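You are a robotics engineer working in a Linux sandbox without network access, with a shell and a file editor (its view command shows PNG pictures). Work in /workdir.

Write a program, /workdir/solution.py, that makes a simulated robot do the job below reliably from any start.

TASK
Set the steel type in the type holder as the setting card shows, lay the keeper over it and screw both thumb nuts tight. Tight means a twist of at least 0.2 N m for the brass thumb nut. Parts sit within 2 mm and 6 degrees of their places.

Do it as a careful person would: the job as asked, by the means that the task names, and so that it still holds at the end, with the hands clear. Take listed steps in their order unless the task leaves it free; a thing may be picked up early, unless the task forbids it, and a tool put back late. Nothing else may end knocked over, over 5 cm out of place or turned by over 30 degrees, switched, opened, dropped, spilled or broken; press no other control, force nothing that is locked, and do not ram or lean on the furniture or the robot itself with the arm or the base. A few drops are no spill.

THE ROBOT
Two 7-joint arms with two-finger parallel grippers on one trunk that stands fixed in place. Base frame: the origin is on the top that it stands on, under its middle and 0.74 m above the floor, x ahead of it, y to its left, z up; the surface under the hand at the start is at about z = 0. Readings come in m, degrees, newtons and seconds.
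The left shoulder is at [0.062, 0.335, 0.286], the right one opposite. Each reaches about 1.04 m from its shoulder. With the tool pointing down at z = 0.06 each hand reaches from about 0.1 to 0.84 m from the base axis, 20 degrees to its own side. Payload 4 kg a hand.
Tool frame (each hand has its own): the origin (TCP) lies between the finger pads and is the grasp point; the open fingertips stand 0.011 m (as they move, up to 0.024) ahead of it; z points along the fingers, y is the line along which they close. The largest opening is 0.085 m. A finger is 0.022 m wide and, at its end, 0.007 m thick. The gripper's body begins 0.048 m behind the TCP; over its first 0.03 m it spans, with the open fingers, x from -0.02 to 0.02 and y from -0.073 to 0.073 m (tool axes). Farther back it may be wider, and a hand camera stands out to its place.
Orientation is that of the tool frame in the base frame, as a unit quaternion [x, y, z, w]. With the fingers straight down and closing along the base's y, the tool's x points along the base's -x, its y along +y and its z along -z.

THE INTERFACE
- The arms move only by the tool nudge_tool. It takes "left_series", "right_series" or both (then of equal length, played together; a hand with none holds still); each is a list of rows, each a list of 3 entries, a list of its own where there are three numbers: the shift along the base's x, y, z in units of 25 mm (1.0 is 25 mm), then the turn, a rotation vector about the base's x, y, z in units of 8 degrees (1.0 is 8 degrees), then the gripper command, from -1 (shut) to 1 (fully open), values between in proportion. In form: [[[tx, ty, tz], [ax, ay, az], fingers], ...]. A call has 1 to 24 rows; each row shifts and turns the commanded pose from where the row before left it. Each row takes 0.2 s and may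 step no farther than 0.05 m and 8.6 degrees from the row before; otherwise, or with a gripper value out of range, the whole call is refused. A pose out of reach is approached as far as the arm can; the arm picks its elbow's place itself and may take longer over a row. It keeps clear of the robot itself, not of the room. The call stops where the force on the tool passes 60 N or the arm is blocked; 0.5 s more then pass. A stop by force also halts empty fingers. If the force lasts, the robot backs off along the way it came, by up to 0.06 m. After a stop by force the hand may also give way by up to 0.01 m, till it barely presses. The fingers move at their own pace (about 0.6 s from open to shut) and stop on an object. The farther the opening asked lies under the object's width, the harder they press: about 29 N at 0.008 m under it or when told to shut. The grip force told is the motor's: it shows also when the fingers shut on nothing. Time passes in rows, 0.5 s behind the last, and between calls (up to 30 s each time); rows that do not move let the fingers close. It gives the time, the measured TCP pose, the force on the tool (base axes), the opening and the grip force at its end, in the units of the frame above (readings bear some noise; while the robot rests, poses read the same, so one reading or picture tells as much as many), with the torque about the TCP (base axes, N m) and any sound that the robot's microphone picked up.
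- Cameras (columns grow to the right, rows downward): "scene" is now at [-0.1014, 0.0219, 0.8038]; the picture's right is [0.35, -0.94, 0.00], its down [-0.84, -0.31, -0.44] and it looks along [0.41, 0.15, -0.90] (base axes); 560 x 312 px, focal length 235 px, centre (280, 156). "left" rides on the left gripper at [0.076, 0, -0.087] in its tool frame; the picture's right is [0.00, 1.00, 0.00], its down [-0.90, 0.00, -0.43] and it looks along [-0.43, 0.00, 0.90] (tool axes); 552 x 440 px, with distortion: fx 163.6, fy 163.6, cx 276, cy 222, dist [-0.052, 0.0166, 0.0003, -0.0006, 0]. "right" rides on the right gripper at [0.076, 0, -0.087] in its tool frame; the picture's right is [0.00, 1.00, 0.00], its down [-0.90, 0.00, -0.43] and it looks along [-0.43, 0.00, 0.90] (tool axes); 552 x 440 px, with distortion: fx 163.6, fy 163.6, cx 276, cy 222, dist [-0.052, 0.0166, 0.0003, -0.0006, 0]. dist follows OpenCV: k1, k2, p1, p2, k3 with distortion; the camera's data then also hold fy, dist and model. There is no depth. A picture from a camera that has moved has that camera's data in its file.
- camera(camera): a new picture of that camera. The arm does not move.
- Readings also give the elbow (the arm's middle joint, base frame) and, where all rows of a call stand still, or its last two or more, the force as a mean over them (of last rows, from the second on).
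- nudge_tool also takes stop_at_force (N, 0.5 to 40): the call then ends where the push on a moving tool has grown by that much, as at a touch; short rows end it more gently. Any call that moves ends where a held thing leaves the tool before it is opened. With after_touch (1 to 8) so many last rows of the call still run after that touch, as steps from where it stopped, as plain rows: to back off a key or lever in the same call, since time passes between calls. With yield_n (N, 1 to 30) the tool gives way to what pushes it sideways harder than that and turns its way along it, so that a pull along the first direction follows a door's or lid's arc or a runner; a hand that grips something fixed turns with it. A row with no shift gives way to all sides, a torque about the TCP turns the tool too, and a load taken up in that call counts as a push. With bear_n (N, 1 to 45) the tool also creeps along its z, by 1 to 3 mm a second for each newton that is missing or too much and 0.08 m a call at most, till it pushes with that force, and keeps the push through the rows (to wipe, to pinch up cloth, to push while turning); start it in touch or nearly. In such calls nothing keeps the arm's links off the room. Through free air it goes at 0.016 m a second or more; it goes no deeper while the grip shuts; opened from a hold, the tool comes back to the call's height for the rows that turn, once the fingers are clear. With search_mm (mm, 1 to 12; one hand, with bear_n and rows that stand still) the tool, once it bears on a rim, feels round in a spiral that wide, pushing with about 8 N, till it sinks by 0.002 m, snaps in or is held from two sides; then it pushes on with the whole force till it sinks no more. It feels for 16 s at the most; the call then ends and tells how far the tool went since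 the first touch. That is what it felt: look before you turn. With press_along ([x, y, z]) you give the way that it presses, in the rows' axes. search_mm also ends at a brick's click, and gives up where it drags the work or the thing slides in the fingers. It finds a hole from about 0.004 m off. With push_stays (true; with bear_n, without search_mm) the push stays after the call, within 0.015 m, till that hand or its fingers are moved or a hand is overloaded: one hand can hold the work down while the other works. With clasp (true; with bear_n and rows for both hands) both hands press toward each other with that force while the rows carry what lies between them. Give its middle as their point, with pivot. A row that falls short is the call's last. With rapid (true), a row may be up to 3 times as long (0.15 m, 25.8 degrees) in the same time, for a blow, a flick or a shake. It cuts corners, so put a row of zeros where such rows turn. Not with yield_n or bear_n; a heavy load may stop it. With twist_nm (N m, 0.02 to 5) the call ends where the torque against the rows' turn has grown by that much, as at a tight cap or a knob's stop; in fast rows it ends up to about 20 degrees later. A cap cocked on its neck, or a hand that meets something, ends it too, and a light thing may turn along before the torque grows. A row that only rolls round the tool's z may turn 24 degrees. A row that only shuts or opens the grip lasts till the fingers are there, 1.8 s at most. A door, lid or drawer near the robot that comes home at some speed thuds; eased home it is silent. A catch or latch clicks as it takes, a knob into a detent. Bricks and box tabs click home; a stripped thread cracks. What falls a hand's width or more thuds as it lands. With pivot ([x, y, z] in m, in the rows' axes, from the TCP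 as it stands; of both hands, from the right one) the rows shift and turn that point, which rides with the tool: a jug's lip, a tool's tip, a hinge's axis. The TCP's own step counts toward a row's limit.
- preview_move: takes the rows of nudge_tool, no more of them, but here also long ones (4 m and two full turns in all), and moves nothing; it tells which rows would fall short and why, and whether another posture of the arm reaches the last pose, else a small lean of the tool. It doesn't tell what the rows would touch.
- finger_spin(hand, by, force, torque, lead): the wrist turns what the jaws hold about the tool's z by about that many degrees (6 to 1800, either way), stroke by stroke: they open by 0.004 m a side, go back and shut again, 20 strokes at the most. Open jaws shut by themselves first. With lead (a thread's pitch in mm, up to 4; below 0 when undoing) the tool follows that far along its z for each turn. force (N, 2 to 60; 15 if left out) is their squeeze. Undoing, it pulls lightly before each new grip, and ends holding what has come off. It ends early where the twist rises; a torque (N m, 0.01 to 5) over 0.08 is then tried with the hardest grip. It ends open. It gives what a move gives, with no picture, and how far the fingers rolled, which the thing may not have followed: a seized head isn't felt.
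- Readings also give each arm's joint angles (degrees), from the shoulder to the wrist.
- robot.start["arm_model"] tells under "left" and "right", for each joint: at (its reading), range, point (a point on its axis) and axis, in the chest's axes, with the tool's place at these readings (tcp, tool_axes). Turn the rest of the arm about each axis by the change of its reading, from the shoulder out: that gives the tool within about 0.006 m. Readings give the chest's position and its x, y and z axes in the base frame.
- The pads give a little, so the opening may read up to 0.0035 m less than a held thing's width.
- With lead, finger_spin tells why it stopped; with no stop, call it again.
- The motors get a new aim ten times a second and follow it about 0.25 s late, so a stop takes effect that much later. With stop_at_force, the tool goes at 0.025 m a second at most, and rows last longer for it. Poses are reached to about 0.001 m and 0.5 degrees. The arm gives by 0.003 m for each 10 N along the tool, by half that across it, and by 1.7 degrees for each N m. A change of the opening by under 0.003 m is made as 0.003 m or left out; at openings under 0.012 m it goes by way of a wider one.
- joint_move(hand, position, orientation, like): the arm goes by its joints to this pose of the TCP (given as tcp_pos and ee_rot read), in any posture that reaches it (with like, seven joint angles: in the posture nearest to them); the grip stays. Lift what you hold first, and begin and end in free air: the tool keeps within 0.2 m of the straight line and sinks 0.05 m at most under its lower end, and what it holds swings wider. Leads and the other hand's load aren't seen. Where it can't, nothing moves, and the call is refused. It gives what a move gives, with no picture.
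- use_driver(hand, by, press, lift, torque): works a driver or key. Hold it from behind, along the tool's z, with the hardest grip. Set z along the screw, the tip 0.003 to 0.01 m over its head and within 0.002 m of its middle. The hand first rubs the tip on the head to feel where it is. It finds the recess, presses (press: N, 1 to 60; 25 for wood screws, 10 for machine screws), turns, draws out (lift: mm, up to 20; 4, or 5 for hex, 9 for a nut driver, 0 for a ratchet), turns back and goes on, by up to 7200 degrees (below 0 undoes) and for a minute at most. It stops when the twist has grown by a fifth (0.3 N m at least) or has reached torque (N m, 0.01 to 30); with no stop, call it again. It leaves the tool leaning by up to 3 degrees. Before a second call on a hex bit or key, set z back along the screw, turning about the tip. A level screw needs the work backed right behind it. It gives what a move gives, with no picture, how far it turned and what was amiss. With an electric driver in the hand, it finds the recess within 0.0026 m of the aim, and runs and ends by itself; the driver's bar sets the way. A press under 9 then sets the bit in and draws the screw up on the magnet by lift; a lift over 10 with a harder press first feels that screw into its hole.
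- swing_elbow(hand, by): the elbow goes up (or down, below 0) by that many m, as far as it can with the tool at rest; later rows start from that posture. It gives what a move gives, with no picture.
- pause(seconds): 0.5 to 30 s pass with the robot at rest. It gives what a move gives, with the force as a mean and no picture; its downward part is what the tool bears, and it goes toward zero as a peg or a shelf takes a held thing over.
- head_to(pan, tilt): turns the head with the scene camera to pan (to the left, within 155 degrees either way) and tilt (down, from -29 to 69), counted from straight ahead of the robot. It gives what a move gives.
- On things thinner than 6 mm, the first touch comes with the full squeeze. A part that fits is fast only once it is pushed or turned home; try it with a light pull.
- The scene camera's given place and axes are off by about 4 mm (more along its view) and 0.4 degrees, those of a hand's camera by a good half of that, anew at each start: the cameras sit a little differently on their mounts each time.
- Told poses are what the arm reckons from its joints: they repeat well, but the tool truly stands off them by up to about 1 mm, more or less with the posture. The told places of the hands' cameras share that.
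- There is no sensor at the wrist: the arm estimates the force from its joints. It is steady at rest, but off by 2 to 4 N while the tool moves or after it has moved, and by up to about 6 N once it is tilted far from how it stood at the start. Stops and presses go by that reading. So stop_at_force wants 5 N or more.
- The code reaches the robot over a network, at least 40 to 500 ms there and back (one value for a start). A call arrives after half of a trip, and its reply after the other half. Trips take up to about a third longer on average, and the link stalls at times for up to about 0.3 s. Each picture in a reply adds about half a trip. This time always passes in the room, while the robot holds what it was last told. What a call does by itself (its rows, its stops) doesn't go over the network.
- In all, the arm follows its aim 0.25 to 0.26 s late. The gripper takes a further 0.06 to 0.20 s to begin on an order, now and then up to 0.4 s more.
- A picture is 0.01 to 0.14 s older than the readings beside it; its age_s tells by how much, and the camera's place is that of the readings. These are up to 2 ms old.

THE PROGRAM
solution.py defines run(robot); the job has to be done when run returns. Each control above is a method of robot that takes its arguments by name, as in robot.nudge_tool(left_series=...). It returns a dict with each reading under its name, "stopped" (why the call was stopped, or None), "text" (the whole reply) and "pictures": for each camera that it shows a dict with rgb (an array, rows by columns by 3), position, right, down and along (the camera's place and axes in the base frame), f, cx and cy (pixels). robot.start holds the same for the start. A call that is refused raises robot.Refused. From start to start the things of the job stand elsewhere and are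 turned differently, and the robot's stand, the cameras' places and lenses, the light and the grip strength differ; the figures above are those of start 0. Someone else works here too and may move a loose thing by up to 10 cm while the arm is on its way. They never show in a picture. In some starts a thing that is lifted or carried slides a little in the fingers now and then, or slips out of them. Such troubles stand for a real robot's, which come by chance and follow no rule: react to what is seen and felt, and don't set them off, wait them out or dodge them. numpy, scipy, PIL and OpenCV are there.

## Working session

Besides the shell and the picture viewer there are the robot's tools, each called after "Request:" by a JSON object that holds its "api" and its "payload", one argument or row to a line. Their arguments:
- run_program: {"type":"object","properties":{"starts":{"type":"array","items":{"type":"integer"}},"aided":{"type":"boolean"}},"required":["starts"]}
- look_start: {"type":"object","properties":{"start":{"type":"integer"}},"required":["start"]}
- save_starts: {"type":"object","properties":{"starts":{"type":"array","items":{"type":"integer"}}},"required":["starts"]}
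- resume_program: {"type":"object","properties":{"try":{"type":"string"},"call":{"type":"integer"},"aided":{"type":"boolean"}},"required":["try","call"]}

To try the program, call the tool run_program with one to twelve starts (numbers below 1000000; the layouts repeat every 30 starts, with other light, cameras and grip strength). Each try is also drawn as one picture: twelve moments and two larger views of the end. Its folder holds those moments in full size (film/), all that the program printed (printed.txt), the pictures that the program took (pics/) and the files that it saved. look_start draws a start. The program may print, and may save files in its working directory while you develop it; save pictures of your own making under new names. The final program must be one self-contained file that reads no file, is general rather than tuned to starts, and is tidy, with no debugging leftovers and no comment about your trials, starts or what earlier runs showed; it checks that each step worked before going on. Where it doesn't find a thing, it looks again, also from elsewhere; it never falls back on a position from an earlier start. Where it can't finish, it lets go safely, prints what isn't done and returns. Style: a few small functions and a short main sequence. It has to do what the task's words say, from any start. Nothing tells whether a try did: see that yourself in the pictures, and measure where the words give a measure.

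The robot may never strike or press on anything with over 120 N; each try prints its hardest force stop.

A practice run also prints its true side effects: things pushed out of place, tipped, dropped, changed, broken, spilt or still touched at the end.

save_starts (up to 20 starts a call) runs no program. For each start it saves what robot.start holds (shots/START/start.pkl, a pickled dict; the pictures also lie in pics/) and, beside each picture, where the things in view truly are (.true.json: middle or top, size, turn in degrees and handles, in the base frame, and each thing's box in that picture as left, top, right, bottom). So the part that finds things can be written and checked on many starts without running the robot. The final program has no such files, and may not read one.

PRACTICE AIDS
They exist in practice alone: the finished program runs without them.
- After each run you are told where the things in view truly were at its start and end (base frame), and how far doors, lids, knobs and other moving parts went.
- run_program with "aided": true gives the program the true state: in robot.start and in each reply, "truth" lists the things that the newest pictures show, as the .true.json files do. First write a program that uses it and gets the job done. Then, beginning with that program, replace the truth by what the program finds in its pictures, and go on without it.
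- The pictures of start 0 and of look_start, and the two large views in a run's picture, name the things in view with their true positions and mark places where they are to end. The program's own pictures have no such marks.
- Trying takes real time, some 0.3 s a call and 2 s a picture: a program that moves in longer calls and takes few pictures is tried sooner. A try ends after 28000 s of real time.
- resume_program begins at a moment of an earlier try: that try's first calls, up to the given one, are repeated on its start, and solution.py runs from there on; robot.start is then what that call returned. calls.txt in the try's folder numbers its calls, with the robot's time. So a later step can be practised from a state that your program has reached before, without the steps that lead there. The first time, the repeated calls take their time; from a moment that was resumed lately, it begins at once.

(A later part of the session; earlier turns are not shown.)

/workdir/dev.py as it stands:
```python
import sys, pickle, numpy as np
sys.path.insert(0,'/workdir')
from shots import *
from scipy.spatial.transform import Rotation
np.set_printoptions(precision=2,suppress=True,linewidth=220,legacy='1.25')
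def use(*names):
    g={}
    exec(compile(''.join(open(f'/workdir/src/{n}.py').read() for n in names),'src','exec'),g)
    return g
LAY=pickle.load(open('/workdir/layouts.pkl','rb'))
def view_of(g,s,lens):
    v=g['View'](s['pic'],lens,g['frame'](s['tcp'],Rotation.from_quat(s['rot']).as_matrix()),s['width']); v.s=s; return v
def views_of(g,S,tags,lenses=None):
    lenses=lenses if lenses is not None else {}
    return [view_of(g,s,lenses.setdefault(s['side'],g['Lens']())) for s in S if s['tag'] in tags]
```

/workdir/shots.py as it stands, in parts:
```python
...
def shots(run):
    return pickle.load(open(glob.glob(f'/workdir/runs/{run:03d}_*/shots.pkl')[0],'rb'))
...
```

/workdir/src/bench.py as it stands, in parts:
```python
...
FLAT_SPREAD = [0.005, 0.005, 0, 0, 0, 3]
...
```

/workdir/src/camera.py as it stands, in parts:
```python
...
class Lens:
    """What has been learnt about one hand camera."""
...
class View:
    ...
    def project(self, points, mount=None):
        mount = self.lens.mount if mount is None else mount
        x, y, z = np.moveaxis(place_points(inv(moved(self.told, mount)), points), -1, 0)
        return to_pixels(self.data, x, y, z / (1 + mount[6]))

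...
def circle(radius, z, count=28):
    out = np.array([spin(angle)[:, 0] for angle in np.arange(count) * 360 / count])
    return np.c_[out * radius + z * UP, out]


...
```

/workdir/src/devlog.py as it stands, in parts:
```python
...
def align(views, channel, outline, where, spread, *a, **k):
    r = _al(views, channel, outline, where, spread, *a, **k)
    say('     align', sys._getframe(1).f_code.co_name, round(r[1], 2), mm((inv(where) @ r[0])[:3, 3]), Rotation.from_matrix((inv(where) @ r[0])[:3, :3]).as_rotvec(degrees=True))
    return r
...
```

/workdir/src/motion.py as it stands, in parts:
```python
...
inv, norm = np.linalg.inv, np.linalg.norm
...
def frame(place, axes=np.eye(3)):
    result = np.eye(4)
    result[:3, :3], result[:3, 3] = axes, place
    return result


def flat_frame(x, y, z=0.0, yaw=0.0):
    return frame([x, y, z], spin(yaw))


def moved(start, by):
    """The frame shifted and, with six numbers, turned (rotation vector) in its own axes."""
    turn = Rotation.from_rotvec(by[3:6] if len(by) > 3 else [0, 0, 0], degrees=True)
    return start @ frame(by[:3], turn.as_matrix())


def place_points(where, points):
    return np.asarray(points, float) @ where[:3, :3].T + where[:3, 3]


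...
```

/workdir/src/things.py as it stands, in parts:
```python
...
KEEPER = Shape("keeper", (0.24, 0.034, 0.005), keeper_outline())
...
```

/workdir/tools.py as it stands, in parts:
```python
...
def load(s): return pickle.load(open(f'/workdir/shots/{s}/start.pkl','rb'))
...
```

```bash
cd /workdir && cat src/rescue.py src/job.py
```

```text
# ---------------------------------------------------------------- parts that have fallen
# A border is an array of rows, each of four vectors: a point on an edge, the direction in which the
# picture gets brighter there, and the normals of the faces that must be seen and not seen for that.

Solid = namedtuple("Solid", "metal contrast alike filling border")


def prism_border(corners, low, high, ends=(-1, 1), gap=0.004):
    """The border of an upright prism with these corners (anticlockwise), as it shows against a brighter ground."""
    corners = np.c_[corners, np.zeros(len(corners))]
    sides = np.roll(corners, -1, axis=0) - corners
    normals, rows = unit(np.cross(sides, UP)), []
    for corner, side, normal, earlier in zip(corners, sides, normals, np.roll(normals, 1, axis=0)):
        edges = [(corner + low * UP, (high - low) * UP, earlier)]
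        edges += [(corner + (high if end > 0 else low) * UP, side, end * UP) for end in ends]
        for start, edge, other in edges:
            count = max(1, round(norm(edge) / gap))
            for point in start + (np.arange(count)[:, None] + 0.5) / count * edge:
                rows += [[point, unit(normal + other), *faces] for faces in ((normal, other), (other, normal))]
    return np.array(rows)


def box_border(width, depth, *heights, **options):
    return prism_border(np.array([[1, 1], [-1, 1], [-1, -1], [1, -1]]) * [width / 2, depth / 2], *heights, **options)


def label_border():
    """The border of the pale label on the front of a type."""
    front = frame([0, -TYPE.size[1] / 2, 0.0215], Rotation.from_euler("x", 90, degrees=True).as_matrix())
    return np.array([[place_points(front, row[:3]), -front[:3, :3] @ row[3:], front[:3, 2], -front[:3, 2]]
                     for row in rectangle(0.0086, 0.0086, 0, corner=0.001)[::2]])


def filling(shape, cell, is_solid):
    points = voxels(shape.size, cell).reshape(-1, 3) + shape.size * UP / 2
    return points[is_solid(*abs(points.T))]


SOLIDS = {
    TYPE: Solid("steel", "unlike_steel", {TYPE: 0.0, HOLE: 0.5},
                filling(TYPE, 0.003, lambda x, y, z: (z < 0.028) | (y < 0.0063)),
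                np.r_[box_border(0.012, 0.017, 0, 0.028), box_border(0.012, 0.0126, 0.028, 0.038, [1]), label_border()]),
    NUT: Solid("brass", "blue", {NUT: 0.0, KEEPER: 0.5},
               filling(NUT, 0.0035, lambda x, y, z: np.hypot(x, y) < np.where(z < 0.006, 0.009, 0.013)),
               prism_border(circle(0.0137, 0, 16)[:, :2], 0.006, 0.016, gap=0.006)),
    KEEPER: Solid("brass", "blue", {NUT: 0.0},
                  filling(KEEPER, 0.005, lambda x, y, z: (x > 0.082) | (y > 0.007)),
                  box_border(0.24, 0.034, 0, 0.005, gap=0.012))}


def look_round(bench, place, radius, nearest, slant):
    """Pictures of the surroundings of a place, from above and from four sides."""
    ring = place + circle(radius, 0, 6)[:, :3]
    ways = [UP] + [unit(UP + slant * out) for out in circle(1, 0, 4)[:, 3:] @ spin(bench.chance.uniform(0, 90))]
    return [view for toward in ways for view in bench.views(ring, toward, nearest, 1)]


def pixel_weights(view, things, alike):
    """How much each pixel counts: less if it shows one of these things, whose shapes look alike."""
    weights = np.ones_like(view.light)
    for thing in sorted(things, key=lambda thing: -alike[thing.shape]):
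        top = thing.corners(0.001)
        pixels = view.project(np.r_[top, top - thing.where[:3, 2] * thing.shape.size[2]])
        cv2.fillConvexPoly(weights, cv2.convexHull(pixels.round().astype(np.int32)), alike[thing.shape])
    return weights


def in_sight(view, points, things):
    """Which points lie in a picture and not behind these things."""
    clear = view.shows(view.project(points))
    for thing in things:
        below = (thing.corners()[:, 2].max() - points[..., 2:]) / (view.origin[2] - points[..., 2:])
        clear &= (below[..., 0] < 0) | (thing.distance(points + (view.origin - points) * below) > 0.001)
    return clear


def pixel_values(channel, pixels):
    return map_coordinates(channel, np.moveaxis(pixels[..., ::-1], -1, 0), order=1)


class Space:
    """The space over a place on the bench as some pictures show it, into which a part can be fitted."""

    def __init__(self, bench, views, part, place, reach, cell):
        self.views, self.size, self.solid, self.cell = views, part.shape.size, SOLIDS[part.shape], cell
        self.points = voxels([2 * reach, 2 * reach, 0.084], cell) + [*place[:2], 0.036]
        holes = [Thing(HOLE, frame((mouth - seat[2, 3]) * UP) @ seat) for seat, mouth in bench.seats]
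        near = [other for other in bench.others(part) + holes if other.distance(place) < 1.5 * reach + 0.04]
        alike = [other for other in near if other.shape in self.solid.alike]
        unlike = [other for other in near if other not in alike + holes]
        self.masks = [pixel_weights(view, alike, self.solid.alike) for view in views]
        self.values = np.mean([
            in_sight(view, self.points, unlike) * pixel_values(mask * (2.5 * getattr(view, self.solid.metal) - 1.5),
                                                               view.project(self.points))
            for view, mask in zip(views, self.masks)], axis=0)
        to_robot = norm(self.points[..., None, :2] - COLUMNS[:, :2], axis=-1) - COLUMNS[:, 2]
        taken = (self.points[..., 2] < 0) | (to_robot.min(-1) < 0.035)
        for other in near:
            if other.shape in (HOLDER, BLOCK, HOLE):
                taken[other.distance(self.points) < (0 if other.shape is HOLE else -0.002)] = other.shape is not HOLE
        self.values[taken] = -1

    def filled(self, frames, blur):
        """For each frame, how well the shape's inside is of its metal."""
        inside = frames[:, None, :3, 3] + (self.solid.filling - self.size * UP / 2) @ frames[:, :3, :3].transpose(0, 2, 1)
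        cells = np.moveaxis(inside - self.points[0, 0, 0], -1, 0) / self.cell
        return map_coordinates(gaussian_filter(self.values, blur / self.cell), cells, order=1, cval=-1).mean(1)

    def bordered(self, frames, blur):
        """For each frame, how clearly the shape's border shows."""
        point, way, seen, unseen = np.moveaxis(np.einsum("nij,bkj->nbki", frames[:, :3, :3], self.solid.border), 2, 0)
        point, total = point + (frames[:, :3, 3] - frames[:, :3, 2] * self.size[2] / 2)[:, None], 0
        for view, mask in zip(self.views, self.masks):
            toward = unit(view.origin - point)
            which, row = np.nonzero((np.sum(toward * seen, -1) > 0.1) & (np.sum(toward * unseen, -1) < 0.1))
            dim, bright = (view.project(point[which, row] + side * (0.001 + blur) * way[which, row]) for side in (-1, 1))
            rise = np.subtract(*(pixel_values(getattr(view, self.solid.contrast), at) for at in (bright, dim)))
            weight = view.shows(dim) * pixel_values(mask, dim)
            total += np.bincount(which, weight * (np.tanh(rise / 0.3) - 0.25), len(frames))
        return 8 * total / len(self.views) / len(self.solid.border)

    def fit(self, frames, steps, level=False):
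        """Improve guesses of the shape's middle frame by ever smaller random changes; returns the best with its score."""
        chance, size = np.random.default_rng(0), self.size
        for step in steps:
            scores = self.filled(frames, 0.3 * step) + self.bordered(frames, 0.4 * step)
            frames = frames[np.argsort(-scores)[:25].repeat(10)]
            by = chance.normal(size=(len(frames), 6)) * step * (np.arange(len(frames)) % 10 > 0)[:, None]
            turn = by[:, 3:] / np.sqrt(size @ size - size ** 2) * (abs(frames[:, 2, :3]) if level else 1)
            frames[:, :3, 3] += np.einsum("nij,nj->ni", frames[:, :3, :3], by[:, :3] * np.sqrt(size / size.min()) / 2)
            frames[:, :3, :3] = frames[:, :3, :3] @ Rotation.from_rotvec(turn).as_matrix()
        return scores.max(), frames[0]

    def finds(self, count):
        """Fits at the places that are most of the metal, the best first."""
        blurred, found = gaussian_filter(self.values, 0.003 / self.cell), []
        for _ in range(count):
            peak = self.points[np.unravel_index(blurred.argmax(), blurred.shape)]
            blurred[norm((self.points - peak)[..., :2], axis=-1) < 0.022] = -1
            starts = np.array([frame(peak, turn) for turn in Rotation.random(1000, 0).as_matrix()])
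            found.append(self.fit(starts, np.geomspace(0.012, 0.001, 14)))
        return sorted(found, key=lambda fit: -fit[0])

    def refine(self, middle):
        """The best fit among the ways up in which the shape looks much the same; a low and level one is likelier."""
        upmost = middle[:3, abs(middle[2, :3]).argmax()]
        levelling = Rotation.align_vectors([UP * upmost[2]], [upmost])[0].as_matrix()
        fits = []
        for axes, level in ((middle[:3, :3], False), (levelling @ middle[:3, :3], True)):
            for way in Rotation.from_euler("ZX", [[turn, flip] for turn in range(0, 360, 90) for flip in (0, 180)], True):
                score, found = self.fit(frame(middle[:3, 3], axes @ way.as_matrix())[None], np.geomspace(.006, .0003, 10), level)
                fits.append((score + 0.12 * level - 10 * found[2, 3], found))
        return max(fits, key=lambda fit: fit[0])[1]


def find_standing(bench, views, piece, place):
    """The frame, its last one or a free seat near a place, in which pictures from several sides show a type's glyph."""
    others = [other for other in bench.others(piece) if other.shape is TYPE]
    for where in [piece.where] + [seat for seat, _ in bench.seats]:
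        if norm((where[:3, 3] - place) * FLAT) < 0.04 and not any(other.bears(Thing(TYPE, where)) for other in others):
            if sum(find_glyph(view, piece.glyph, where, 0.0025)[0] > SAME_GLYPH for view in views) >= 0.6 * len(views):
                return where
    return None


def settle(bench, views, part, middle):
    """A part's frame from the fit of its middle, with what is known of how such a part can lie."""
    shape, others = part.shape, bench.others(part)
    on_stud = shape is NUT and any(other.shape is POST and other.bears(Thing(shape, middle)) for other in others)
    if middle[2, 2] < 0 and (shape is KEEPER or on_stud):
        middle = moved(middle, [0, 0, 2 * WAIST[shape] - shape.size[2], 180, 0, 0])
    found = Thing(shape, moved(middle, -shape.size * UP / 2))
    if found.upright and shape is not TYPE:
        found.where = align(views, shape.edge, shape.outline, found.where, [0.002, 0.002, 0.003, 0, 0, 1])[0]
    sunk = [other.corners()[0, 2] - found.lowest for other in others if other.bears(found)] + [-found.lowest]
    return frame(max([0.0] + [depth for depth in sunk if depth < 0.004]) * UP) @ found.where


def look_closely(bench, part, place):
    """Look for a part at a place from close by, twice if in doubt, and note its frame; returns whether it is there."""
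    shape, views, reach = part.shape, [], part.shape.size.max() / 2 + 0.025
    for least in (0.85, 0.5):
        views += look_round(bench, place, reach - 0.01, 0.125, 0.9)
        if len(views) < 3:
            continue
        standing = find_standing(bench, views, part, place) if shape is TYPE else None
        if standing is not None:
            part.where = standing
            return True
        space = Space(bench, views, part, place, reach + 0.01, 0.0025 if shape is KEEPER else 0.0015)
        middle = space.refine(space.finds(3)[0][1])
        scores = np.r_[space.bordered(middle[None], 0), space.filled(middle[None], 0)]
        if scores.min() < 0.12 or np.max(abs(middle[:2, 3] - place[:2])) > reach - 0.005:
            break
        if scores.min() > 0.2 and scores.sum() > least:
            part.where = settle(bench, views, part, middle)
            return True
    return False


def look_for(bench, part):
    """Find out where and which way up a part lies, in ever wider circles round where it last was."""
    for base in [bench.holder] + bench.blocks:
        if base.distance(part.middle) < 0.15 or base is bench.holder:
            with suppress(Trouble):       # the part may hide it
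                locate(bench, base)
    last = part.middle * FLAT
    if look_closely(bench, part, last + min(part.middle[2], 0.03) * UP):
        return
    for place in last + np.r_[[[0, 0, 0]], circle(0.16, 0, 5)[:, :3]]:
        views = look_round(bench, place, 0.12, 0.2, 0.5)
        finds = Space(bench, views, part, place, part.shape.size.max() / 2 + 0.13, 0.003).finds(8) if views else []
        if any(score > 0.5 and look_closely(bench, part, middle[:3, 3]) for score, middle in finds[:2]):
            return
    raise Trouble(f"a {part.shape.name} has fallen and is not to be found")


# ---------------------------------------------------------------- the job

TWIST = 0.25                         # N m
THREAD_PITCH = 1.25                  # mm
NUT_SEATED = KEEPER_SEATED + KEEPER.size[2]


def pocket(bench, index):
    return moved(bench.holder.where, POCKETS[index])


def is_set(bench, index):
    miss = inv(pocket(bench, index)) @ bench.line[index].where
    return norm(miss[:3, 3]) < 0.005 and min(miss[0, 0], miss[2, 2]) > 0.95


def check_type(bench, view, index):
    piece = bench.line[index]
    if find_glyph(view, piece.glyph, pocket(bench, index), 0.003)[0] < SAME_GLYPH:
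        bench.take_up(piece)
        raise Trouble("a piece of type does not stand in its pocket")


def set_line(bench):
    """Set the type that the card shows, first all that the working arm can take, and check the line."""
    def needs_other_arm(index):
        piece = bench.line[index]
        ways = options(bench, piece, [pocket(bench, index)], grips(piece, SEAT_LEANS[TYPE]))
        return not ways or ways[0].arm is not bench.busy

    missing = [index for index in range(len(POCKETS)) if not is_set(bench, index)]
    for index in sorted(missing, key=lambda index: (bench.line[index] is not bench.in_work, needs_other_arm(index))):
        arm = fetch(bench, bench.line[index], [pocket(bench, index)], bench.holder)
        let_go(arm)
        check_type(bench, arm.look(), index)
    view = locate(bench, bench.holder)
    for index in range(len(POCKETS)):
        check_type(bench, view, index)


def seats_on_holder(bench, place, step):
    return [moved(bench.holder.where, [*place, 0, 0, turn]) for turn in range(0, 360, step)]


def keeper_is_seated(bench):
    """Whether the keeper lies level on the studs' bosses, by what is known of it."""
    miss = inv(bench.holder.where) @ moved(bench.keeper.where, -KEEPER_SEATED * UP)
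    return np.all(abs(miss[:3, 3]) < 0.003) and min(abs(miss[0, 0]), miss[2, 2]) > np.cos(np.radians(1.5))


def lay_keeper(bench):
    keeper, holder = bench.keeper, bench.holder
    if bench.in_work is not keeper:
        bench.take_up(keeper)
        locate(bench, keeper)
    if not keeper_is_seated(bench):
        let_go(fetch(bench, keeper, seats_on_holder(bench, KEEPER_SEATED * UP, 180), holder))
    laid = keeper.where
    for view in bench.views(np.r_[holder.corners(0.01), keeper.corners()]):
        holder.where = align([view], HOLDER.edge, HOLDER.outline, holder.where, FLAT_SPREAD)[0]
        keeper.where, fit = align([view], KEEPER.edge, KEEPER.outline, laid, [0.003, 0.003, 0.004, 0, 2, 1])
        if fit > KEEPER.fit and keeper_is_seated(bench):
            return
    raise Trouble("the keeper does not lie flat over the type")


def spin_nut(arm, by):
    """Turn the nut stroke by stroke along its thread; returns how far, and whether the twist ended that."""
    arm.reply = arm.robot.finger_spin(hand=arm.side, by=by, force=15 if by > 0 else 40,
                                      torque=TWIST if by > 0 else 0.5, lead=np.sign(by) * THREAD_PITCH)
    arm.aim, arm.opening = arm.tool, arm.width if arm.width > NUT.size[0] + 0.005 else 0.0
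    return float(arm.reply["fingers rolled"]), bool(arm.reply["stopped"])


def wring(arm, grip, roll):
    """Give the nut two strokes with the hardest grip, which slips only well above the twist asked for.

    The strokes begin and end at the pose grip, in which the wrist's last joint stands at roll.
    """
    rolled = arm.roll - roll
    rolled += wrap(arm.pose[3] - grip[3] - rolled)
    arm.go([grip + [0, 0, 0, turn, 0] for turn in np.linspace(rolled, 0, 4)])
    for _ in range(2):
        arm.set_opening(0.0)
        arm.play(arm.rows(grip + [0, 0, 0, -60, 0], 1.0, 4.0), twist_nm=1.0)
        arm.aim = arm.tool
        arm.set_opening(NUT.size[0] + 0.015)
        arm.go(grip)


def tighten(arm):
    """Spin the nut in the fingers down its stud; returns whether it came tight on the keeper."""
    to_go, roll, wrung = arm.load_height - NUT_SEATED, arm.roll, False
    seated, arm.part = raised(arm.pose, arm.tool[2, 3] - arm.pose[2] - to_go), None
    for _ in range(10):
        turned_by, stopped = spin_nut(arm, 1080 if to_go > 0.001 else 360)
        to_go -= turned_by / 360 * THREAD_PITCH / 1000
        if (stopped and to_go > 0.004) or to_go < -0.005:
            break
        if stopped and wrung and turned_by < 45:
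            return True
        wrung = stopped
        if stopped:
            wring(arm, seated, roll)
    return False


def take_off(arm, nut):
    """Undo the nut till it is free in the fingers."""
    for _ in range(9):
        spin_nut(arm, -1800)
        if not arm.opening:
            arm.part = nut
            return
    raise DeadEnd("a thumb nut can be neither tightened nor undone")


def start_nut(bench, nut, stud):
    """Set a nut on its stud, or take hold of it where it already sits there; returns the arm."""
    miss = place_points(inv(bench.holder.where), nut.place) - stud
    if not (nut.upright and norm(miss[:2]) < 0.004 and -0.015 < miss[2] < -0.0015):
        return fetch(bench, nut, seats_on_holder(bench, stud, 20), bench.keeper)
    way = approach(bench, options(bench, nut, [nut.where], grips(nut, [0])))
    if not way:
        raise Trouble("the thumb nut on its stud cannot be reached")
    grasp(nut, way)
    return way.arm


def screw_nuts(bench):
    def cost(pairs):
        ways = [options(bench, nut, seats_on_holder(bench, stud, 20), grips(nut, [0])) for nut, stud in pairs]
        return sum(found[0].cost if found else 1000 for found in ways)

    if bench.to_screw is None:
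        bench.to_screw = min(list(zip(bench.nuts, STUDS)), list(zip(bench.nuts[::-1], STUDS)), key=cost)
    while bench.to_screw:
        nut, stud = bench.to_screw[0]
        if bench.in_work is not nut:
            bench.take_up(nut)
            locate(bench, nut)
        arm = start_nut(bench, nut, stud)
        nut.where = moved(bench.holder.where, [*stud[:2], NUT_SEATED])
        if not tighten(arm):
            take_off(arm, nut)
            raise Trouble("a thumb nut does not come tight")
        bench.in_work, bench.to_screw = None, bench.to_screw[1:]
        arm.rise_to(TRAVEL_HEIGHT)


def persist(bench, step):
    """Do a step; after a mishap clear the hand, look for the part in work and take the step up again."""
    bench.in_work = None
    for attempt in range(12):
        try:
            if attempt:
                clear_hand(bench)
            if bench.in_work:
                look_for(bench, bench.in_work)
            return step(bench)
        except Trouble as trouble:
            reason = str(trouble)
    raise DeadEnd(reason)


def withdraw(bench):
    try:
        clear_hand(bench)
        if bench.busy:
            bench.busy.park()
    except (Trouble, bench.robot.Refused) as trouble:
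        print(f"The hand could not be withdrawn: {trouble}.")


def run(robot):
    bench = Bench(robot)
    steps = [(survey, "finding the parts"), (choose_type, "reading the card"), (set_line, "setting the type"),
             (lay_keeper, "laying the keeper"), (screw_nuts, "screwing the thumb nuts tight")]
    try:
        while steps:
            persist(bench, steps[0][0])
            steps.pop(0)
    except (DeadEnd, robot.Refused) as trouble:
        print(f"Stopped: {trouble}. Not done: {', '.join(name for _, name in steps)}.")
    withdraw(bench)
```

```bash
cd /workdir && cat src/glyphs.py src/devlog.py src/drops.py src/nuttest.py build.sh; cat tmp/k1.py; cat off.py
```

```text
# ---------------------------------------------------------------- the card and the glyphs

CELL_PITCH, CELL_SIZE, ROW_HEIGHT = 0.039, (0.035, 0.0565), 0.129      # the card's drawing of the row
CELLS = [np.array([(i - 4.5) * CELL_PITCH, 0, 0]) for i in range(len(POCKETS))]
CELL_EDGES = np.vstack([rectangle(*CELL_SIZE, 0)[::3] + np.r_[cell, 0, 0, 0] for cell in CELLS])
CARD_TO_TYPE = np.array([0.302, 0.259, 1])
GLYPH_SIZE, GLYPH_CELL = (0.0098, 0.0122), 0.0002
TYPE_TOP = TYPE.size * UP
SAME_GLYPH = 0.78                 # the likeness from which a glyph counts as seen


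def find_row(view, board):
    """The card's drawing of the row on a board: its likeness and its frame."""
    u, v, _ = abs(np.moveaxis(lattice(0.41, 0.07, 0.002), -1, 0))
    in_cell = (u < 5 * CELL_PITCH) & (abs(u % CELL_PITCH - CELL_PITCH / 2) < CELL_SIZE[0] / 2) & (v < CELL_SIZE[1] / 2)
    pattern = np.pad(np.where(in_cell, 0.25, 0.6), 8, constant_values=0.9)
    return match(view, pattern, moved(board @ BOARD_FACE, [0, ROW_HEIGHT, 0]), 0.002, 0.03)


def read_glyphs(view, board):
    """The card's glyphs, drawn as they look on the type; None if they cannot be made out."""
    rough = find_row(view, board)[1]
    row, fit = max((align([view], "dark", CELL_EDGES, moved(rough, [along, 0, 0]), [.005, .005, .005, 2, 2, 1], 3.0)
                    for along in np.linspace(-0.025, 0.025, 11)), key=lambda found: found[1])
    spots = lattice(*GLYPH_SIZE, GLYPH_CELL) / CARD_TO_TYPE
    pixels = np.array([view.project(place_points(row, spots + cell)) for cell in CELLS])
    if fit > 0.8 and view.shows(pixels).all():
        return [cv2.GaussianBlur(view.sample("light", cell), (0, 0), 2.0) for cell in pixels]
    return None


def find_glyph(view, glyph, where, reach):
    """Look for a glyph on the head of a type near a frame; returns the likeness and the type's frame.

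    The glyph is blurred as this view blurs it, and the head's rim, into which the ground bleeds, counts less.
    """
    top = moved(where, TYPE_TOP)
    pixels = view.project(place_points(top, lattice(41 * GLYPH_CELL, 41 * GLYPH_CELL, GLYPH_CELL)))
    sharp, soft = (np.exp(-0.5 * np.sum((pixels - pixels[20, 20]) ** 2, axis=-1) / blur ** 2) for blur in (0.7, 1.3))
    pattern = cv2.filter2D(glyph, -1, sharp / sharp.sum(), borderType=cv2.BORDER_REPLICATE)
    head = cv2.filter2D(np.pad(np.ones_like(glyph), [(1, 1), (5, 5)]), -1, soft / soft.sum(), borderType=cv2.BORDER_CONSTANT)
    likeness, top = match(view, pattern, top, GLYPH_CELL, reach, ramp(head[1:-1, 5:-5], 0.5, 1) ** 2)
    return likeness, moved(top, -TYPE_TOP)


def find_foot(view, where):
    """Look for the lower edge of the side that a type turns to the camera.

    Returns the likeness, the middle of that edge in the type's frame, and where it seems to be.
    """
    toward = place_points(inv(where), view.origin)[:2]
    axis = int(abs(toward[1]) > abs(toward[0]))
    out = np.eye(3)[axis] * np.sign(toward[axis])
    u, v, _ = np.moveaxis(lattice(TYPE.size[1 - axis] + 0.007, 0.014, GLYPH_CELL), -1, 0)
    pattern = cv2.GaussianBlur(1.0 - ((abs(u) < TYPE.size[1 - axis] / 2) & (v > 0)), (0, 0), 3.0)
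    side = frame(out * TYPE.size / 2, np.c_[np.cross(UP, out), UP, out])
    likeness, found = match(view, pattern, where @ side, GLYPH_CELL, 0.009)
    return likeness, side[:3, 3], found[:3, 3]


def see_held_type(views, glyph, held):
    """How a type sits in the fingers, as a frame in the tool frame; None if that cannot be seen."""
    marks = []
    for view in views:
        likeness, where = find_glyph(view, glyph, view.tool @ held, 0.008)
        if likeness > 0.65:
            marks.append((view, TYPE_TOP, view.project(place_points(where, TYPE_TOP))))
        likeness, point, seen = find_foot(view, view.tool @ held)
        if likeness > 0.8:
            marks.append((view, point, view.project(seen)))
    if len(marks) < 2:
        return None
    pinch = frame([0, 0, 0.016])
    spread = np.array([0.0004, 0.001, 0.0004, 2.0, 2.0, 0.003])       # in the tool frame; last, the slide

    def changed(change):
        return moved(moved(pinch, np.r_[change[:5], 0]) @ inv(pinch) @ held, change[5] * UP)

    def misses(trial):
        trial_held = changed(trial * spread)
        return np.concatenate([trial] + [(view.project(place_points(view.tool @ trial_held, point)) - pixel) / 0.35
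                                         for view, point, pixel in marks])

    return changed(least_squares(misses, np.zeros(6), loss="soft_l1", f_scale=2.0).x * spread)


# ======================= development only =======================
import pickle, time, traceback, sys
np.set_printoptions(precision=2, suppress=True, linewidth=220)
T0 = time.time(); LOG = []; SHOTS = []; DEV = dict(truth=[], bench=None, clock=0)
def say(*a): LOG.append(f"[{DEV['clock']:.0f}s {time.time()-T0:.0f}] " + ' '.join(str(x) for x in a))
def mm(v): return np.round(np.asarray(v) * 1000, 1).tolist()
class Proxy:
    def __init__(self, robot): self._r = robot; self.n = 0
    def __getattr__(self, name):
        f = getattr(self._r, name)
        if name in ('start', 'Refused'): return f
        def call(**k):
            r = f(**k); self.n += 1
            DEV['clock'] = r.get('clock', DEV['clock'])
            if name == 'camera': DEV['truth'] = r.get('truth') or []
            if r.get('stopped'): say('    #', self.n, name, 'STOP', r['stopped'][:110])
            if name == 'finger_spin': say('    #', self.n, 'spin', mm(r[k['hand'] + '_tcp_pos']), r[k['hand'] + '_width'], [l for l in r['text'].split('\n') if 'rolled' in l or 'twist' in l or 'turn' in l][:3])
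            if name == 'preview_move' and 'fall short' in r['text']: say('    preview:', r['text'][:300].replace('\n', ' | '))
            if name == 'nudge_tool': DEV['last'] = r
            if r.get('sound') or r.get('sounds'): say('    #', self.n, 'SOUND', r.get('sound') or r.get('sounds'))
            return r
        return call
KEY = {'holder': 'type holder', 'keeper': 'keeper', 'nut': 'thumb nut', 'type': ' type', 'type block': 'block'}
def true_of(shape, where):
    c = place_points(where, shape.size * UP / 2)
    T = [t for t in DEV['truth'] if (t['name'].endswith(' type') if shape is TYPE else KEY[shape.name] in t['name'] and 'leaflet' not in t['name'])]
    if not T: return None
    t = min(T, key=lambda t: norm(np.array(t['centre']) - c))
    return t if norm(np.array(t['centre']) - c) < .035 else None
def err(shape, where):
    t = true_of(shape, where)
    if t is None: return 'n/a'
    d = place_points(where, shape.size * UP / 2) - t['centre']
    return f"{t['name']} err {mm(d[:2] if shape is HOLDER else d)} yaw {wrap(heading(where) - t.get('yaw', 0)):.1f} tilt {t.get('tilt')}"
def tilt(where): return round(float(np.degrees(np.arccos(np.clip(where[2, 2], -1, 1)))), 1)
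def hook(name, after=None, before=None, owner=None):
    old = getattr(owner, name) if owner else globals()[name]
    def new(*a, **k):
        if before: before(*a, **k)
        r = old(*a, **k)
        if after: after(r, *a, **k)
        return r
    setattr(owner, name, new) if owner else globals().__setitem__(name, new)
def _look(v, arm):
    v.index = len(SHOTS)
    SHOTS.append(dict(tag=sys._getframe(2).f_code.co_name + '/' + sys._getframe(3).f_code.co_name, side=arm.side, pic=v.data, tcp=arm.read('tcp_pos'), rot=arm.read('ee_rot'), width=v.opening, q=arm.read('joint angles'), truth=DEV['truth'], pose=arm.pose, mount=arm.lens.mount.copy(), mat=arm.lens.mat, call=arm.robot.n))
hook('look', _look, owner=Arm)
hook('__init__', lambda r, b, robot: DEV.update(bench=b), owner=Bench)
hook('take_stock', lambda r, b, v: say('stock', r, r and [(t.shape.name, mm(t.place[:2]), round(heading(t.where))) for t in b.things], r and ('card', mm(b.card[:2, 3]), round(heading(b.card)))))
hook('calibrate', lambda r, b, arm: say('calibrated', arm.side, arm.lens.mount * [1e3, 1e3, 1e3, 1, 1, 1, 100], err(HOLDER, b.holder.where), 'shot', len(SHOTS)))
hook('find_again', lambda r, b, t, v, *a: say('find_again', t.shape.name, r, err(t.shape, t.where), 'shot', v[0].index))
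hook('read_glyphs', lambda r, v, b: say('read_glyphs', r is not None, 'shot', v.index))
def _assign(r, cost):
    L = -cost; rest = np.delete(L, r[1], axis=1)
    say('likeness', L[r], 'best spare', rest.max(1) if rest.size else None)
hook('linear_sum_assignment', _assign)
hook('approach', lambda r, b, ways: say('== call', b.robot.n, b.in_work.shape.name, r and (r.arm.side, 'pick', r.pick, 'place', r.place, 'goal', mm(r.goal[:3, 3]), 'cost', round(r.cost), 'of', len(ways), 'q', np.round(r.arm.read('joint angles')).astype(int).tolist())))
hook('confirm', lambda r, v, part: say('  confirm', None if r is None else (mm(r[:3, 3] - part.place), err(part.shape, r)), 'shot', v.index))
hook('grasp', lambda r, part, way: say('  picked w', way.arm.width))
def _pre_aim(b, arm, base, seat): DEV['held'] = arm.held
def _aim(_, b, arm, base, seat):
    held, r, part = DEV['held'], arm.held, arm.part
    say('  aim shot', len(SHOTS) - 1, 'change', mm(r[:3, 3] - held[:3, 3]), Rotation.from_matrix(r[:3, :3] @ held[:3, :3].T).as_rotvec(degrees=True), '| held', err(part.shape, arm.tool @ r), '| base', err(base.shape, base.where), 'z', mm(base.place[2]))
hook('take_aim', _aim, _pre_aim)
hook('keeper_is_seated', lambda r, b: say('  seated', r, mm(place_points(inv(b.holder.where), b.keeper.place)), tilt(b.keeper.where), err(KEEPER, b.keeper.where), err(HOLDER, b.holder.where)))
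hook('tighten', lambda r, arm: say('  tighten', r, mm(arm.pose[2])))
hook('wring', lambda r, arm, grip, roll: say('  wrung'))
hook('look_closely', lambda r, b, part, place: say('  closely at', mm(place), r, 'shot', len(SHOTS)))
hook('refine', lambda r, S, m: say('  refined', mm(r[:3, 3]), 'up', r[2, :3], 'border', S.bordered(r[None], 0), 'filled', S.filled(r[None], 0), 'views', len(S.views)), owner=Space)
hook('finds', lambda r, S, n: say('  finds', [(round(float(s), 2), mm(m[:3, 3])) for s, m in r[:3]]), owner=Space)
hook('put_down', lambda r, arm, spots: say('  put down', arm.pose))
hook('feel_round', lambda r, arm: say('  SEARCHED to', mm(arm.load_height)), owner=Arm)
hook('look_for', lambda r, b, part: say('LOOKED FOR', part.shape.name, mm(part.place), 'tilt', tilt(part.where), err(part.shape, part.where)))
def _before_feel(arm, z, *a, **k):
    if not DEV.get('aided') or not DEV.get('probe', False): return
    part, held = arm.part, arm.held; arm.look(); t = true_of(part.shape, arm.tool @ held); h = [x for x in DEV['truth'] if x['name'] == 'type holder']
    if t and h:
        H = flat_frame(*h[0]['centre'][:2], 0, h[0]['yaw']); c = place_points(inv(H), t['centre'])
        c[0] -= {TYPE: (np.round(c[0] / .016 - .5) + .5) * .016, KEEPER: 0, NUT: .105 * np.sign(c[0])}[part.shape]
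        e = arm.tool @ held; axis = H[:3, :3].T @ e[:3, 2] * part.shape.size[2] / 2
        cam = H[:3, :3].T @ arm.tool[:3, 0]
        say('  HOVER', part.shape.name, 'centre', mm(c), 'foot', mm(c - axis), 'tilt', t['tilt'], 'est', tilt(e), 'yaw', round(wrap(t['yaw'] - h[0]['yaw']), 1), 'cam', np.round(cam[:2], 1).tolist(), 'zerr', mm(place_points(e, part.shape.size * UP / 2)[2] - t['centre'][2]))
hook('feel_down', lambda r, arm, z, *a, **k: say('  felt to', mm(arm.load_height), 'F', arm.read('ft_force')), _before_feel, owner=Arm)
_fg = find_glyph
def find_glyph(view, glyph, where, reach):
    r = _fg(view, glyph, where, reach); who = sys._getframe(1).f_code.co_name
    if who not in ('<listcomp>', '<genexpr>', 'read_block'): say('     glyph', who, round(r[0], 2), mm((inv(where) @ r[1])[:2, 3]), err(TYPE, r[1]) if 'check' in who else '')
    return r
hook('find_foot', lambda r, v, where: say('     foot', round(r[0], 2), mm(place_points(inv(where), r[2]) - r[1])))
_al = align
def align(views, channel, outline, where, spread, *a, **k):
    r = _al(views, channel, outline, where, spread, *a, **k)
    say('     align', sys._getframe(1).f_code.co_name, round(r[1], 2), mm((inv(where) @ r[0])[:3, 3]), Rotation.from_matrix((inv(where) @ r[0])[:3, :3]).as_rotvec(degrees=True))
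    return r
def _played(r, arm, rows, **k):
    if not r and not arm.reply['stopped']:
        say('    SHORT', arm.side, sys._getframe(3).f_code.co_name, sys._getframe(4).f_code.co_name, 'rows', len(rows), 'pose', arm.pose, 'q', arm.read('joint angles'), 'elbow', arm.read('elbow'), [l for l in arm.reply['text'].split('\n') if not l.startswith(('left_', 'right_', 'chest', 'head', 'clock'))])
hook('play', _played, owner=Arm)
_ti = Trouble.__init__
Trouble.__init__ = lambda self, *a: (say('TROUBLE', *a, 'call', DEV['bench'].robot.n), _ti(self, *a))[1]
_run = run
def run(robot):
    DEV['aided'] = bool(robot.start.get('truth'))
    try: _run(Proxy(robot))
    except Exception:
        say(traceback.format_exc()); print(traceback.format_exc()[-600:])
    finally:
        say('end'); pickle.dump(SHOTS, open('shots.pkl', 'wb')); open('log.txt', 'w').write('\n'.join(LOG) + '\n')


# induced mishaps (development only)
MIS = dict(drop=None, rng=None, left={TYPE: 2, KEEPER: 1, NUT: 2}, p={TYPE: .2, KEEPER: .8, NUT: .6}, moves=2)
_play0 = Arm.play
def _play1(self, rows, **options):
    if self.part and not options and MIS['drop'] is not None:
        if MIS['drop'] < len(rows):
            cut, MIS['drop'] = MIS['drop'], None
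            grip = 2 * (self.width + .012) / .085 - 1
            _play0(self, rows[:cut] + [[a, b, grip] for a, b, _ in rows[cut:cut + 2]] + [[[0, 0, 0], [0, 0, 0], grip]] * 2)
            self.set_opening(0.0); MIS['left'][self.part.shape] -= 1
            say('INDUCED DROP', self.part.shape.name, mm((self.tool @ self.held)[:3, 3]))
            raise Trouble("a part slipped out of the fingers")
        MIS['drop'] -= len(rows)
    return _play0(self, rows, **options)
Arm.play = _play1
def _arm_drop(r, part, way):
    rng = MIS['rng']
    MIS['drop'] = int(rng.integers(2, 34)) if MIS['left'][part.shape] > 0 and rng.random() < MIS['p'][part.shape] else None
hook('grasp', _arm_drop)
def _no_drop(*a, **k): MIS['drop'] = None
hook('feel_down', None, _no_drop, owner=Arm)
hook('clear_hand', None, _no_drop)
_fetch0 = fetch
def fetch(bench, part, goals, base):
    rng = MIS['rng']
    if MIS['moves'] and rng.random() < (.08 if part.shape is TYPE else .25) and part.upright:
        MIS['moves'] -= 1
        movable = [part] if part.shape is not TYPE else [b for b in bench.blocks if b.bears(part)]
        thing = bench.holder if not movable or (part.shape is TYPE and rng.random() < .4) else movable[0]
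        for _ in range(300):
            a, d = rng.uniform(0, 6.3), rng.uniform(.03, .1)
            where = frame([d * np.cos(a), d * np.sin(a), 0]) @ moved(thing.where, [0, 0, 0, 0, 0, rng.uniform(-15, 15)])
            pts = place_points(where, thing.shape.outline[:, :3] * [1, 1, .5])
            rivals = [o for o in [bench.holder, bench.keeper] + bench.blocks + bench.nuts if o is not thing]
            if min(o.distance(np.c_[pts[:, :2], np.full(len(pts), o.middle[2])]).min() for o in rivals) > .01 and .13 < pts[:, 0].min() and pts[:, 0].max() < .42:
                bench.shift(thing, where); say('INDUCED MOVE', thing.shape.name, round(d, 3))
                if thing is bench.holder: goals = [pocket(bench, bench.line.index(part))]
                break
    return _fetch0(bench, part, goals, base)
_run1 = run
def run(robot):
    MIS['rng'] = np.random.default_rng(int(abs(robot.start['left_tcp_pos'][1]) * 1e4) + SEED)
    _run1(robot)
SEED = 0

def choose_type(bench): pass
def set_line(bench): pass
hook('spin_nut', lambda r, arm, by: say('   spun', r, [k for k in arm.reply if not k.startswith(('left_', 'right_'))]))
#!/bin/bash
cd /workdir/src; cat motion.py camera.py things.py glyphs.py bench.py handling.py $(ls rescue.py 2>/dev/null) job.py "$@" > ../solution.py; cd ..; python3 -c "exec(compile(open('solution.py').read(),'solution.py','exec'))" && wc -l solution.py
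from off import *
import cv2
S=pickle.load(open('runs/037_start1/shots.pkl','rb')); lens=Lens(); ims=[]
view_of(g,S[0],lens)
for i in (15,16):
    s=S[i]; lens.mount=s['mount']; lens.mat=s['mat']; v=view_of(g,s,lens)
    t=[t for t in s['truth'] if t['name']=='type keeper'][0]; w=flat_frame(*(np.array(t['centre'])-[0,0,.0025]),t['yaw'])
    im=cv2.resize(s['pic']['rgb'][:,:,::-1],None,fx=2,fy=2,interpolation=cv2.INTER_CUBIC)
    w,fit=align([v],'yellow',KEEPER.outline,w,[.002,.002,.002,0,1,1]); print(fit)
    keep,px,nm,st=find_edges(v,'yellow',KEEPER.outline,w,1.5)
    for p,q in zip(px,st): cv2.circle(im,tuple(np.round(p*2+.5).astype(int).tolist()),2,(0,255,0) if q>.1 else (0,0,255),-1)
    ims.append(im[:700,350:750])
    ims.append(cv2.cvtColor(cv2.resize(np.clip(v.yellow*2+60,0,255).astype(np.uint8),None,fx=2,fy=2),cv2.COLOR_GRAY2BGR)[:700,350:750])
cv2.imwrite('tmp/v.png',np.hstack(ims))
from dev import *
g=use('motion','camera','things','glyphs','bench','handling','rescue','job'); globals().update(g)
import time
class R:
    def __init__(s,n): s.start=load(n)
def mk(n):
    L=LAY[n]; b=Bench(R(n))
    b.holder=Thing(HOLDER,flat_frame(*L['holder'],0,-90)); b.keeper=Thing(KEEPER,flat_frame(*L['keeper'][:2],.018,L['keeper'][2]))
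    b.blocks=[Thing(BLOCK,flat_frame(*L[k][:2],0,L[k][2])) for k in 'AB']; b.nuts=[Thing(NUT,flat_frame(*x[:2],0,-180)) for x in L['nuts']]
    cards=[flat_frame(c[1],c[2],0,c[3])@frame([0,-.0965,0]) for c in L['cards']]
    face=lattice(.42,.3,.01).reshape(-1,3)+[0,.15,0]
    for a in b.arms:
        if cards: a.boards=cKDTree(np.vstack([place_points(c@BOARD_FACE,face) for c in cards]))
    T=[Thing(TYPE,moved(k.where,s)) for k in b.blocks for s in SLOTS]
    b.line=[T[i] for i in (6,3,11,12,0,5,7,9,13,2)]; b.spare=[t for t in T if t not in b.line]
    return b,b.line
def mk2(n):
    b,line=mk(n)
    under = moved(b.keeper.where, -KEEPER_ON_REST * UP)
    b.rest = [Thing(REST_PLATE, under)] + [Thing(REST_BAR, moved(under, [x, 0, 0])) for x in (-0.07, 0.07)]
    pts=[place_points(t.where, voxels(t.shape.size,.005).reshape(-1,3)) for t in b.things+b.rest]
    edge=lattice(*AREA,.005).reshape(-1,3)+MIDDLE
    b.clutter=np.vstack(pts+[edge[(edge[:,0]>.6)|(edge[:,0]<.12)]])
    return b,line
```

```bash
cd /workdir && grep -nE "keeper|align" runs/037_start1/log.txt | cut -c1-200 | head -40; ./py tmp/k1.py
```

```text
1:[70s 46] stock True [('holder', [246.0, -174.0], -90), ('keeper', [374.0, -174.0], -111), ('type block', [250.0, 50.0], -93), ('type block', [242.0, -386.0], -102), ('nut', [378.0, 54.0], 0), ('nut'
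2:[117s 80]      align calibrate 0.88 [-2.9, -1.1, 0.0] [0.   0.   0.03]
3:[117s 80]      align calibrate 0.88 [-0.0, -0.0, 0.0] [ 0.  0. -0.]
5:[128s 88]      align find_again 0.99 [1.2, 0.9, 0.0] [ 0.    0.   -0.78]
6:[128s 88] find_again keeper True type keeper err [-0.6, -1.4, 0.3] yaw 0.2 tilt 0 shot 8
7:[128s 88]   seated False [7.3, 129.5, 17.8] 0.0 type keeper err [-0.6, -1.4, 0.3] yaw 0.2 tilt 0 type holder err [-0.1, -1.1] yaw 0.0 tilt 0
8:[180s 124]      align calibrate 0.96 [-2.4, 0.7, 0.0] [ 0.    0.   -0.11]
9:[180s 124]      align calibrate 0.96 [-0.0, -0.0, 0.0] [ 0.  0. -0.]
11:[188s 129] == call 93 keeper ('left', 'pick', array([ 0.37, -0.18,  0.04, 68.22,  0.  ]), 'place', array([ 0.24, -0.17,  0.05, 90.03, -0.  ]), 'goal', [244.9, -171.1, 36.5], 'cost', 0, 'of', 18, 'q
12:[191s 132]      align confirm 0.4 [-0.0, 0.0, 0.0] [ 0.    0.   -0.17]
13:[191s 132]   confirm ([0.0, -0.0, 0.0], 'type keeper err [-0.6, -1.4, 0.3] yaw 0.1 tilt 0') shot 15
15:[211s 152]      align take_aim 0.87 [-0.8, -0.1, -0.2] [ 0.  0. -0.]
16:[211s 152]      align see_held 0.42 [-0.0, 0.7, -1.1] [-0.03  0.42  0.18]
17:[219s 161]      align take_aim 0.89 [-0.5, -0.1, -0.3] [0.   0.   0.02]
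18:[219s 161]      align see_held 0.42 [-0.0, 0.5, -1.2] [-0.02  0.51  0.  ]
19:[228s 170]      align take_aim 0.85 [-1.2, -0.3, -0.2] [ 0.  0. -0.]
20:[228s 170]      align see_held 0.4 [-0.0, 0.7, -1.2] [-0.03  0.73  0.14]
21:[236s 177]      align take_aim 0.89 [-0.7, -0.2, -0.3] [0. 0. 0.]
22:[236s 177]      align see_held 0.4 [-0.0, 0.6, -0.8] [-0.03  1.26  0.03]
23:[236s 177] TROUBLE the keeper in the hand and the holder cannot be made out call 136
28:[264s 197]      align find_again 1.0 [-0.0, -0.2, 0.0] [ 0.    0.   -0.02]
30:[269s 201]      align find_again 1.0 [0.9, -0.9, 0.0] [ 0.    0.   -1.01]
34:[351s 268]      align settle 0.76 [0.8, 0.2, -0.6] [0.   0.   0.07]
36:[351s 268] LOOKED FOR keeper [111.2, -17.0, 0.0] tilt 0.0 type keeper err [0.2, 2.0, -0.5] yaw -179.6 tilt 0
37:[351s 268]   seated False [-151.7, -134.2, 0.0] 0.0 type keeper err [0.2, 2.0, -0.5] yaw -179.6 tilt 0 type holder err [0.4, 1.3] yaw -0.0 tilt 0
38:[364s 274] == call 197 keeper ('left', 'pick', array([ 0.11, -0.02,  0.02, 90.37,  0.  ]), 'place', array([ 0.25, -0.17,  0.06, 89.98, -0.  ]), 'goal', [245.4, -168.7, 36.5], 'cost', 0, 'of', 9, 'q
39:[367s 277]      align confirm 0.74 [0.5, -0.4, 0.0] [ 0.  0. -0.]
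40:[367s 277]   confirm ([0.4, 0.5, 0.0], 'type keeper err [0.7, 2.5, -0.5] yaw -179.6 tilt 0') shot 31
42:[392s 298]      align take_aim 0.87 [-0.5, -0.1, -0.2] [ 0.    0.   -0.08]
43:[392s 298]      align see_held 0.99 [-0.3, -0.2, -1.1] [ 0.06 -1.55  0.11]
44:[392s 298]   aim shot 33 change [0.3, -0.2, 1.1] [-0.05 -1.55 -0.11] | held type keeper err [0.8, 1.9, -0.0] yaw -179.6 tilt 8 | base type holder err [0.3, 1.8] yaw -0.1 tilt 0 z -0.2
46:[415s 317]      align lay_keeper 0.95 [0.5, 0.1, 0.0] [0.   0.   0.05]
47:[415s 317]      align lay_keeper 0.82 [0.1, 0.1, -0.8] [0.   0.06 0.34]
48:[415s 317]   seated True [-0.5, -0.2, 35.7] 0.1 type keeper err [0.2, 1.9, -1.0] yaw -179.8 tilt 0 type holder err [0.4, 1.3] yaw -0.0 tilt 0
49:[423s 323]      align find_again 1.0 [1.2, 0.2, 0.0] [ 0.  0. -0.]
52:[445s 335]      align confirm 1.0 [0.1, -2.1, 0.0] [ 0.  0. -0.]
55:[467s 355]      align take_aim 0.9 [-2.2, 0.4, 0.3] [-0.   -0.    0.06]
56:[467s 355]      align see_held 1.0 [-0.1, -0.2, 0.2] [-0.  0. -0.]
57:[467s 355]   aim shot 38 change [-0.2, 0.1, -0.2] [0. 0. 0.] | held brass thumb nut err [-0.9, -1.3, -0.7] yaw 100.4 tilt 0 | base type keeper err [-0.2, -0.3, -0.6] yaw -179.7 tilt 0 z 35.9
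73:[698s 578]      align find_again 1.0 [1.3, -0.2, 0.0] [ 0.  0. -0.]
0.7835820895522388
0.2222222222222222
```

View /workdir/tmp/v.png

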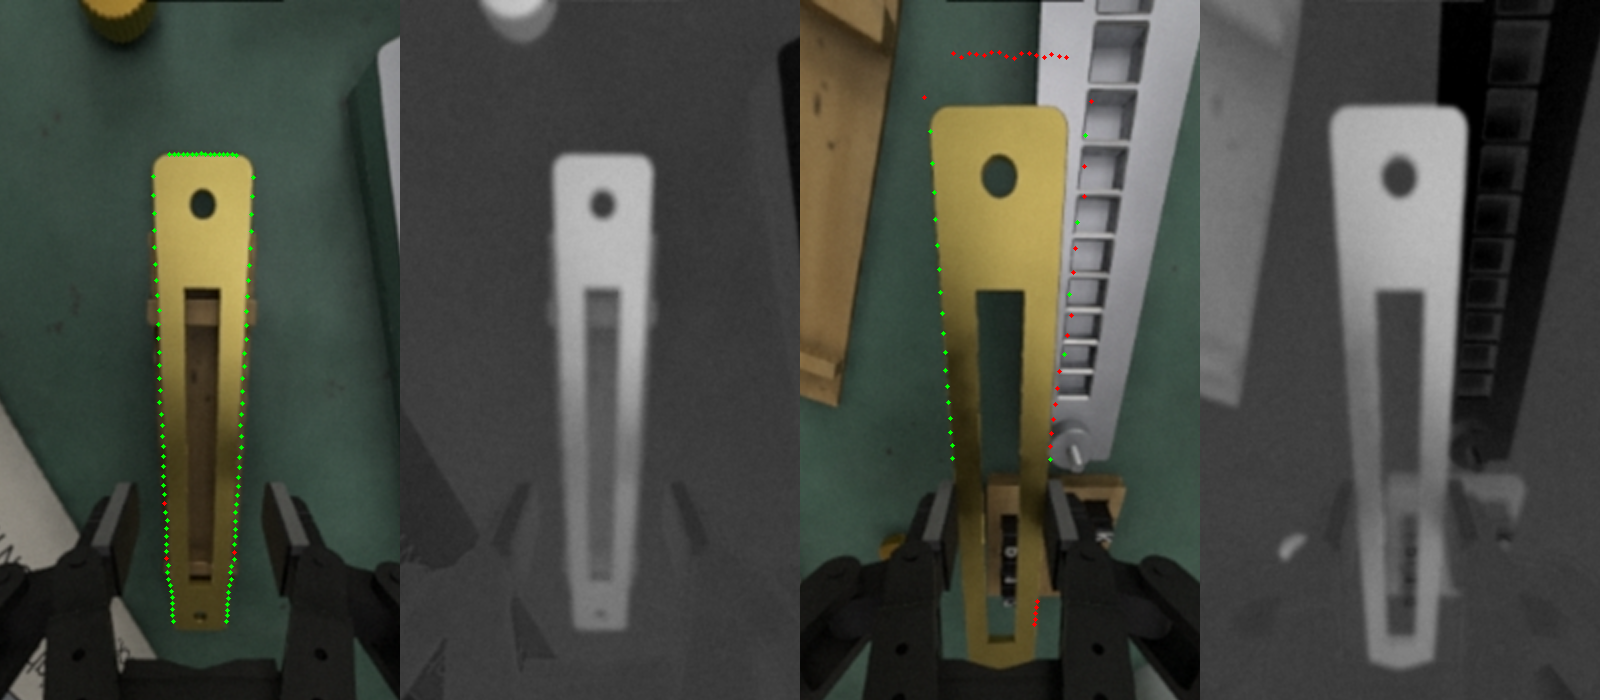

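```bash
cd /workdir && cat > tmp/k2.py <<'E'
from off import *
import cv2
S=pickle.load(open('runs/037_start1/shots.pkl','rb')); lens=Lens(); ims=[]
view_of(g,S[0],lens)
s=S[15]; lens.mount=s['mount']; lens.mat=s['mat']; v=view_of(g,s,lens); print(s['mount'])
t=[t for t in s['truth'] if t['name']=='type keeper'][0]; w0=flat_frame(*(np.array(t['centre'])-[0,0,.0025]),t['yaw'])
w=frame([-.0006,-.0014,.0003])@moved(w0,[0,0,0,0,0,.2])
for start,sp in ((w,FLAT_SPREAD),(w0,FLAT_SPREAD),(w0,[.002,.002,.002,0,1,1])):
  for reach in (5.,8.,12.):
    r,fit=align([v],'yellow',KEEPER.outline,start,sp,reach); print(reach,round(fit,2),(inv(w0)@r)[:3,3]*1000)
for start in (w,w0):
    im=cv2.resize(s['pic']['rgb'][:,:,::-1],None,fx=4,fy=4,interpolation=cv2.INTER_CUBIC)
    for p in v.project(place_points(start,KEEPER.outline[:,:3])): cv2.circle(im,tuple(np.round(p*4+1.5).astype(int).tolist()),2,(0,0,255),-1)
    ims.append(im[200:1350,900:1300])
cv2.imwrite('tmp/v.png',np.hstack(ims))
E
./py tmp/k2.py; grep -n "calibrated" runs/037_start1/log.txt | cut -c1-200
```

```text
[ 0.   -0.   -0.    0.02  0.08  0.11  0.  ]
5.0 0.4 [ 1.52 -0.02  0.3 ]
8.0 0.77 [-1.81 -0.22  0.3 ]
12.0 0.78 [-1.81 -0.22  0.3 ]
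5.0 0.76 [-1.72 -0.19  0.  ]
8.0 0.76 [-1.72 -0.19  0.  ]
12.0 0.76 [-1.72 -0.19  0.  ]
5.0 0.78 [-1.95 -0.21  0.66]
8.0 0.78 [-1.95 -0.22  0.65]
12.0 0.78 [-1.95 -0.22  0.64]
4:[117s 80] calibrated right [-1.42 -0.64 -4.65  0.08  0.02 -0.08 -0.17] type holder err [-0.1, -1.1] yaw 0.0 tilt 0 shot 8
10:[180s 124] calibrated left [ 0.72 -1.86 -0.77  0.02  0.08  0.11  0.12] type holder err [0.5, 1.2] yaw -0.1 tilt 0 shot 15
```

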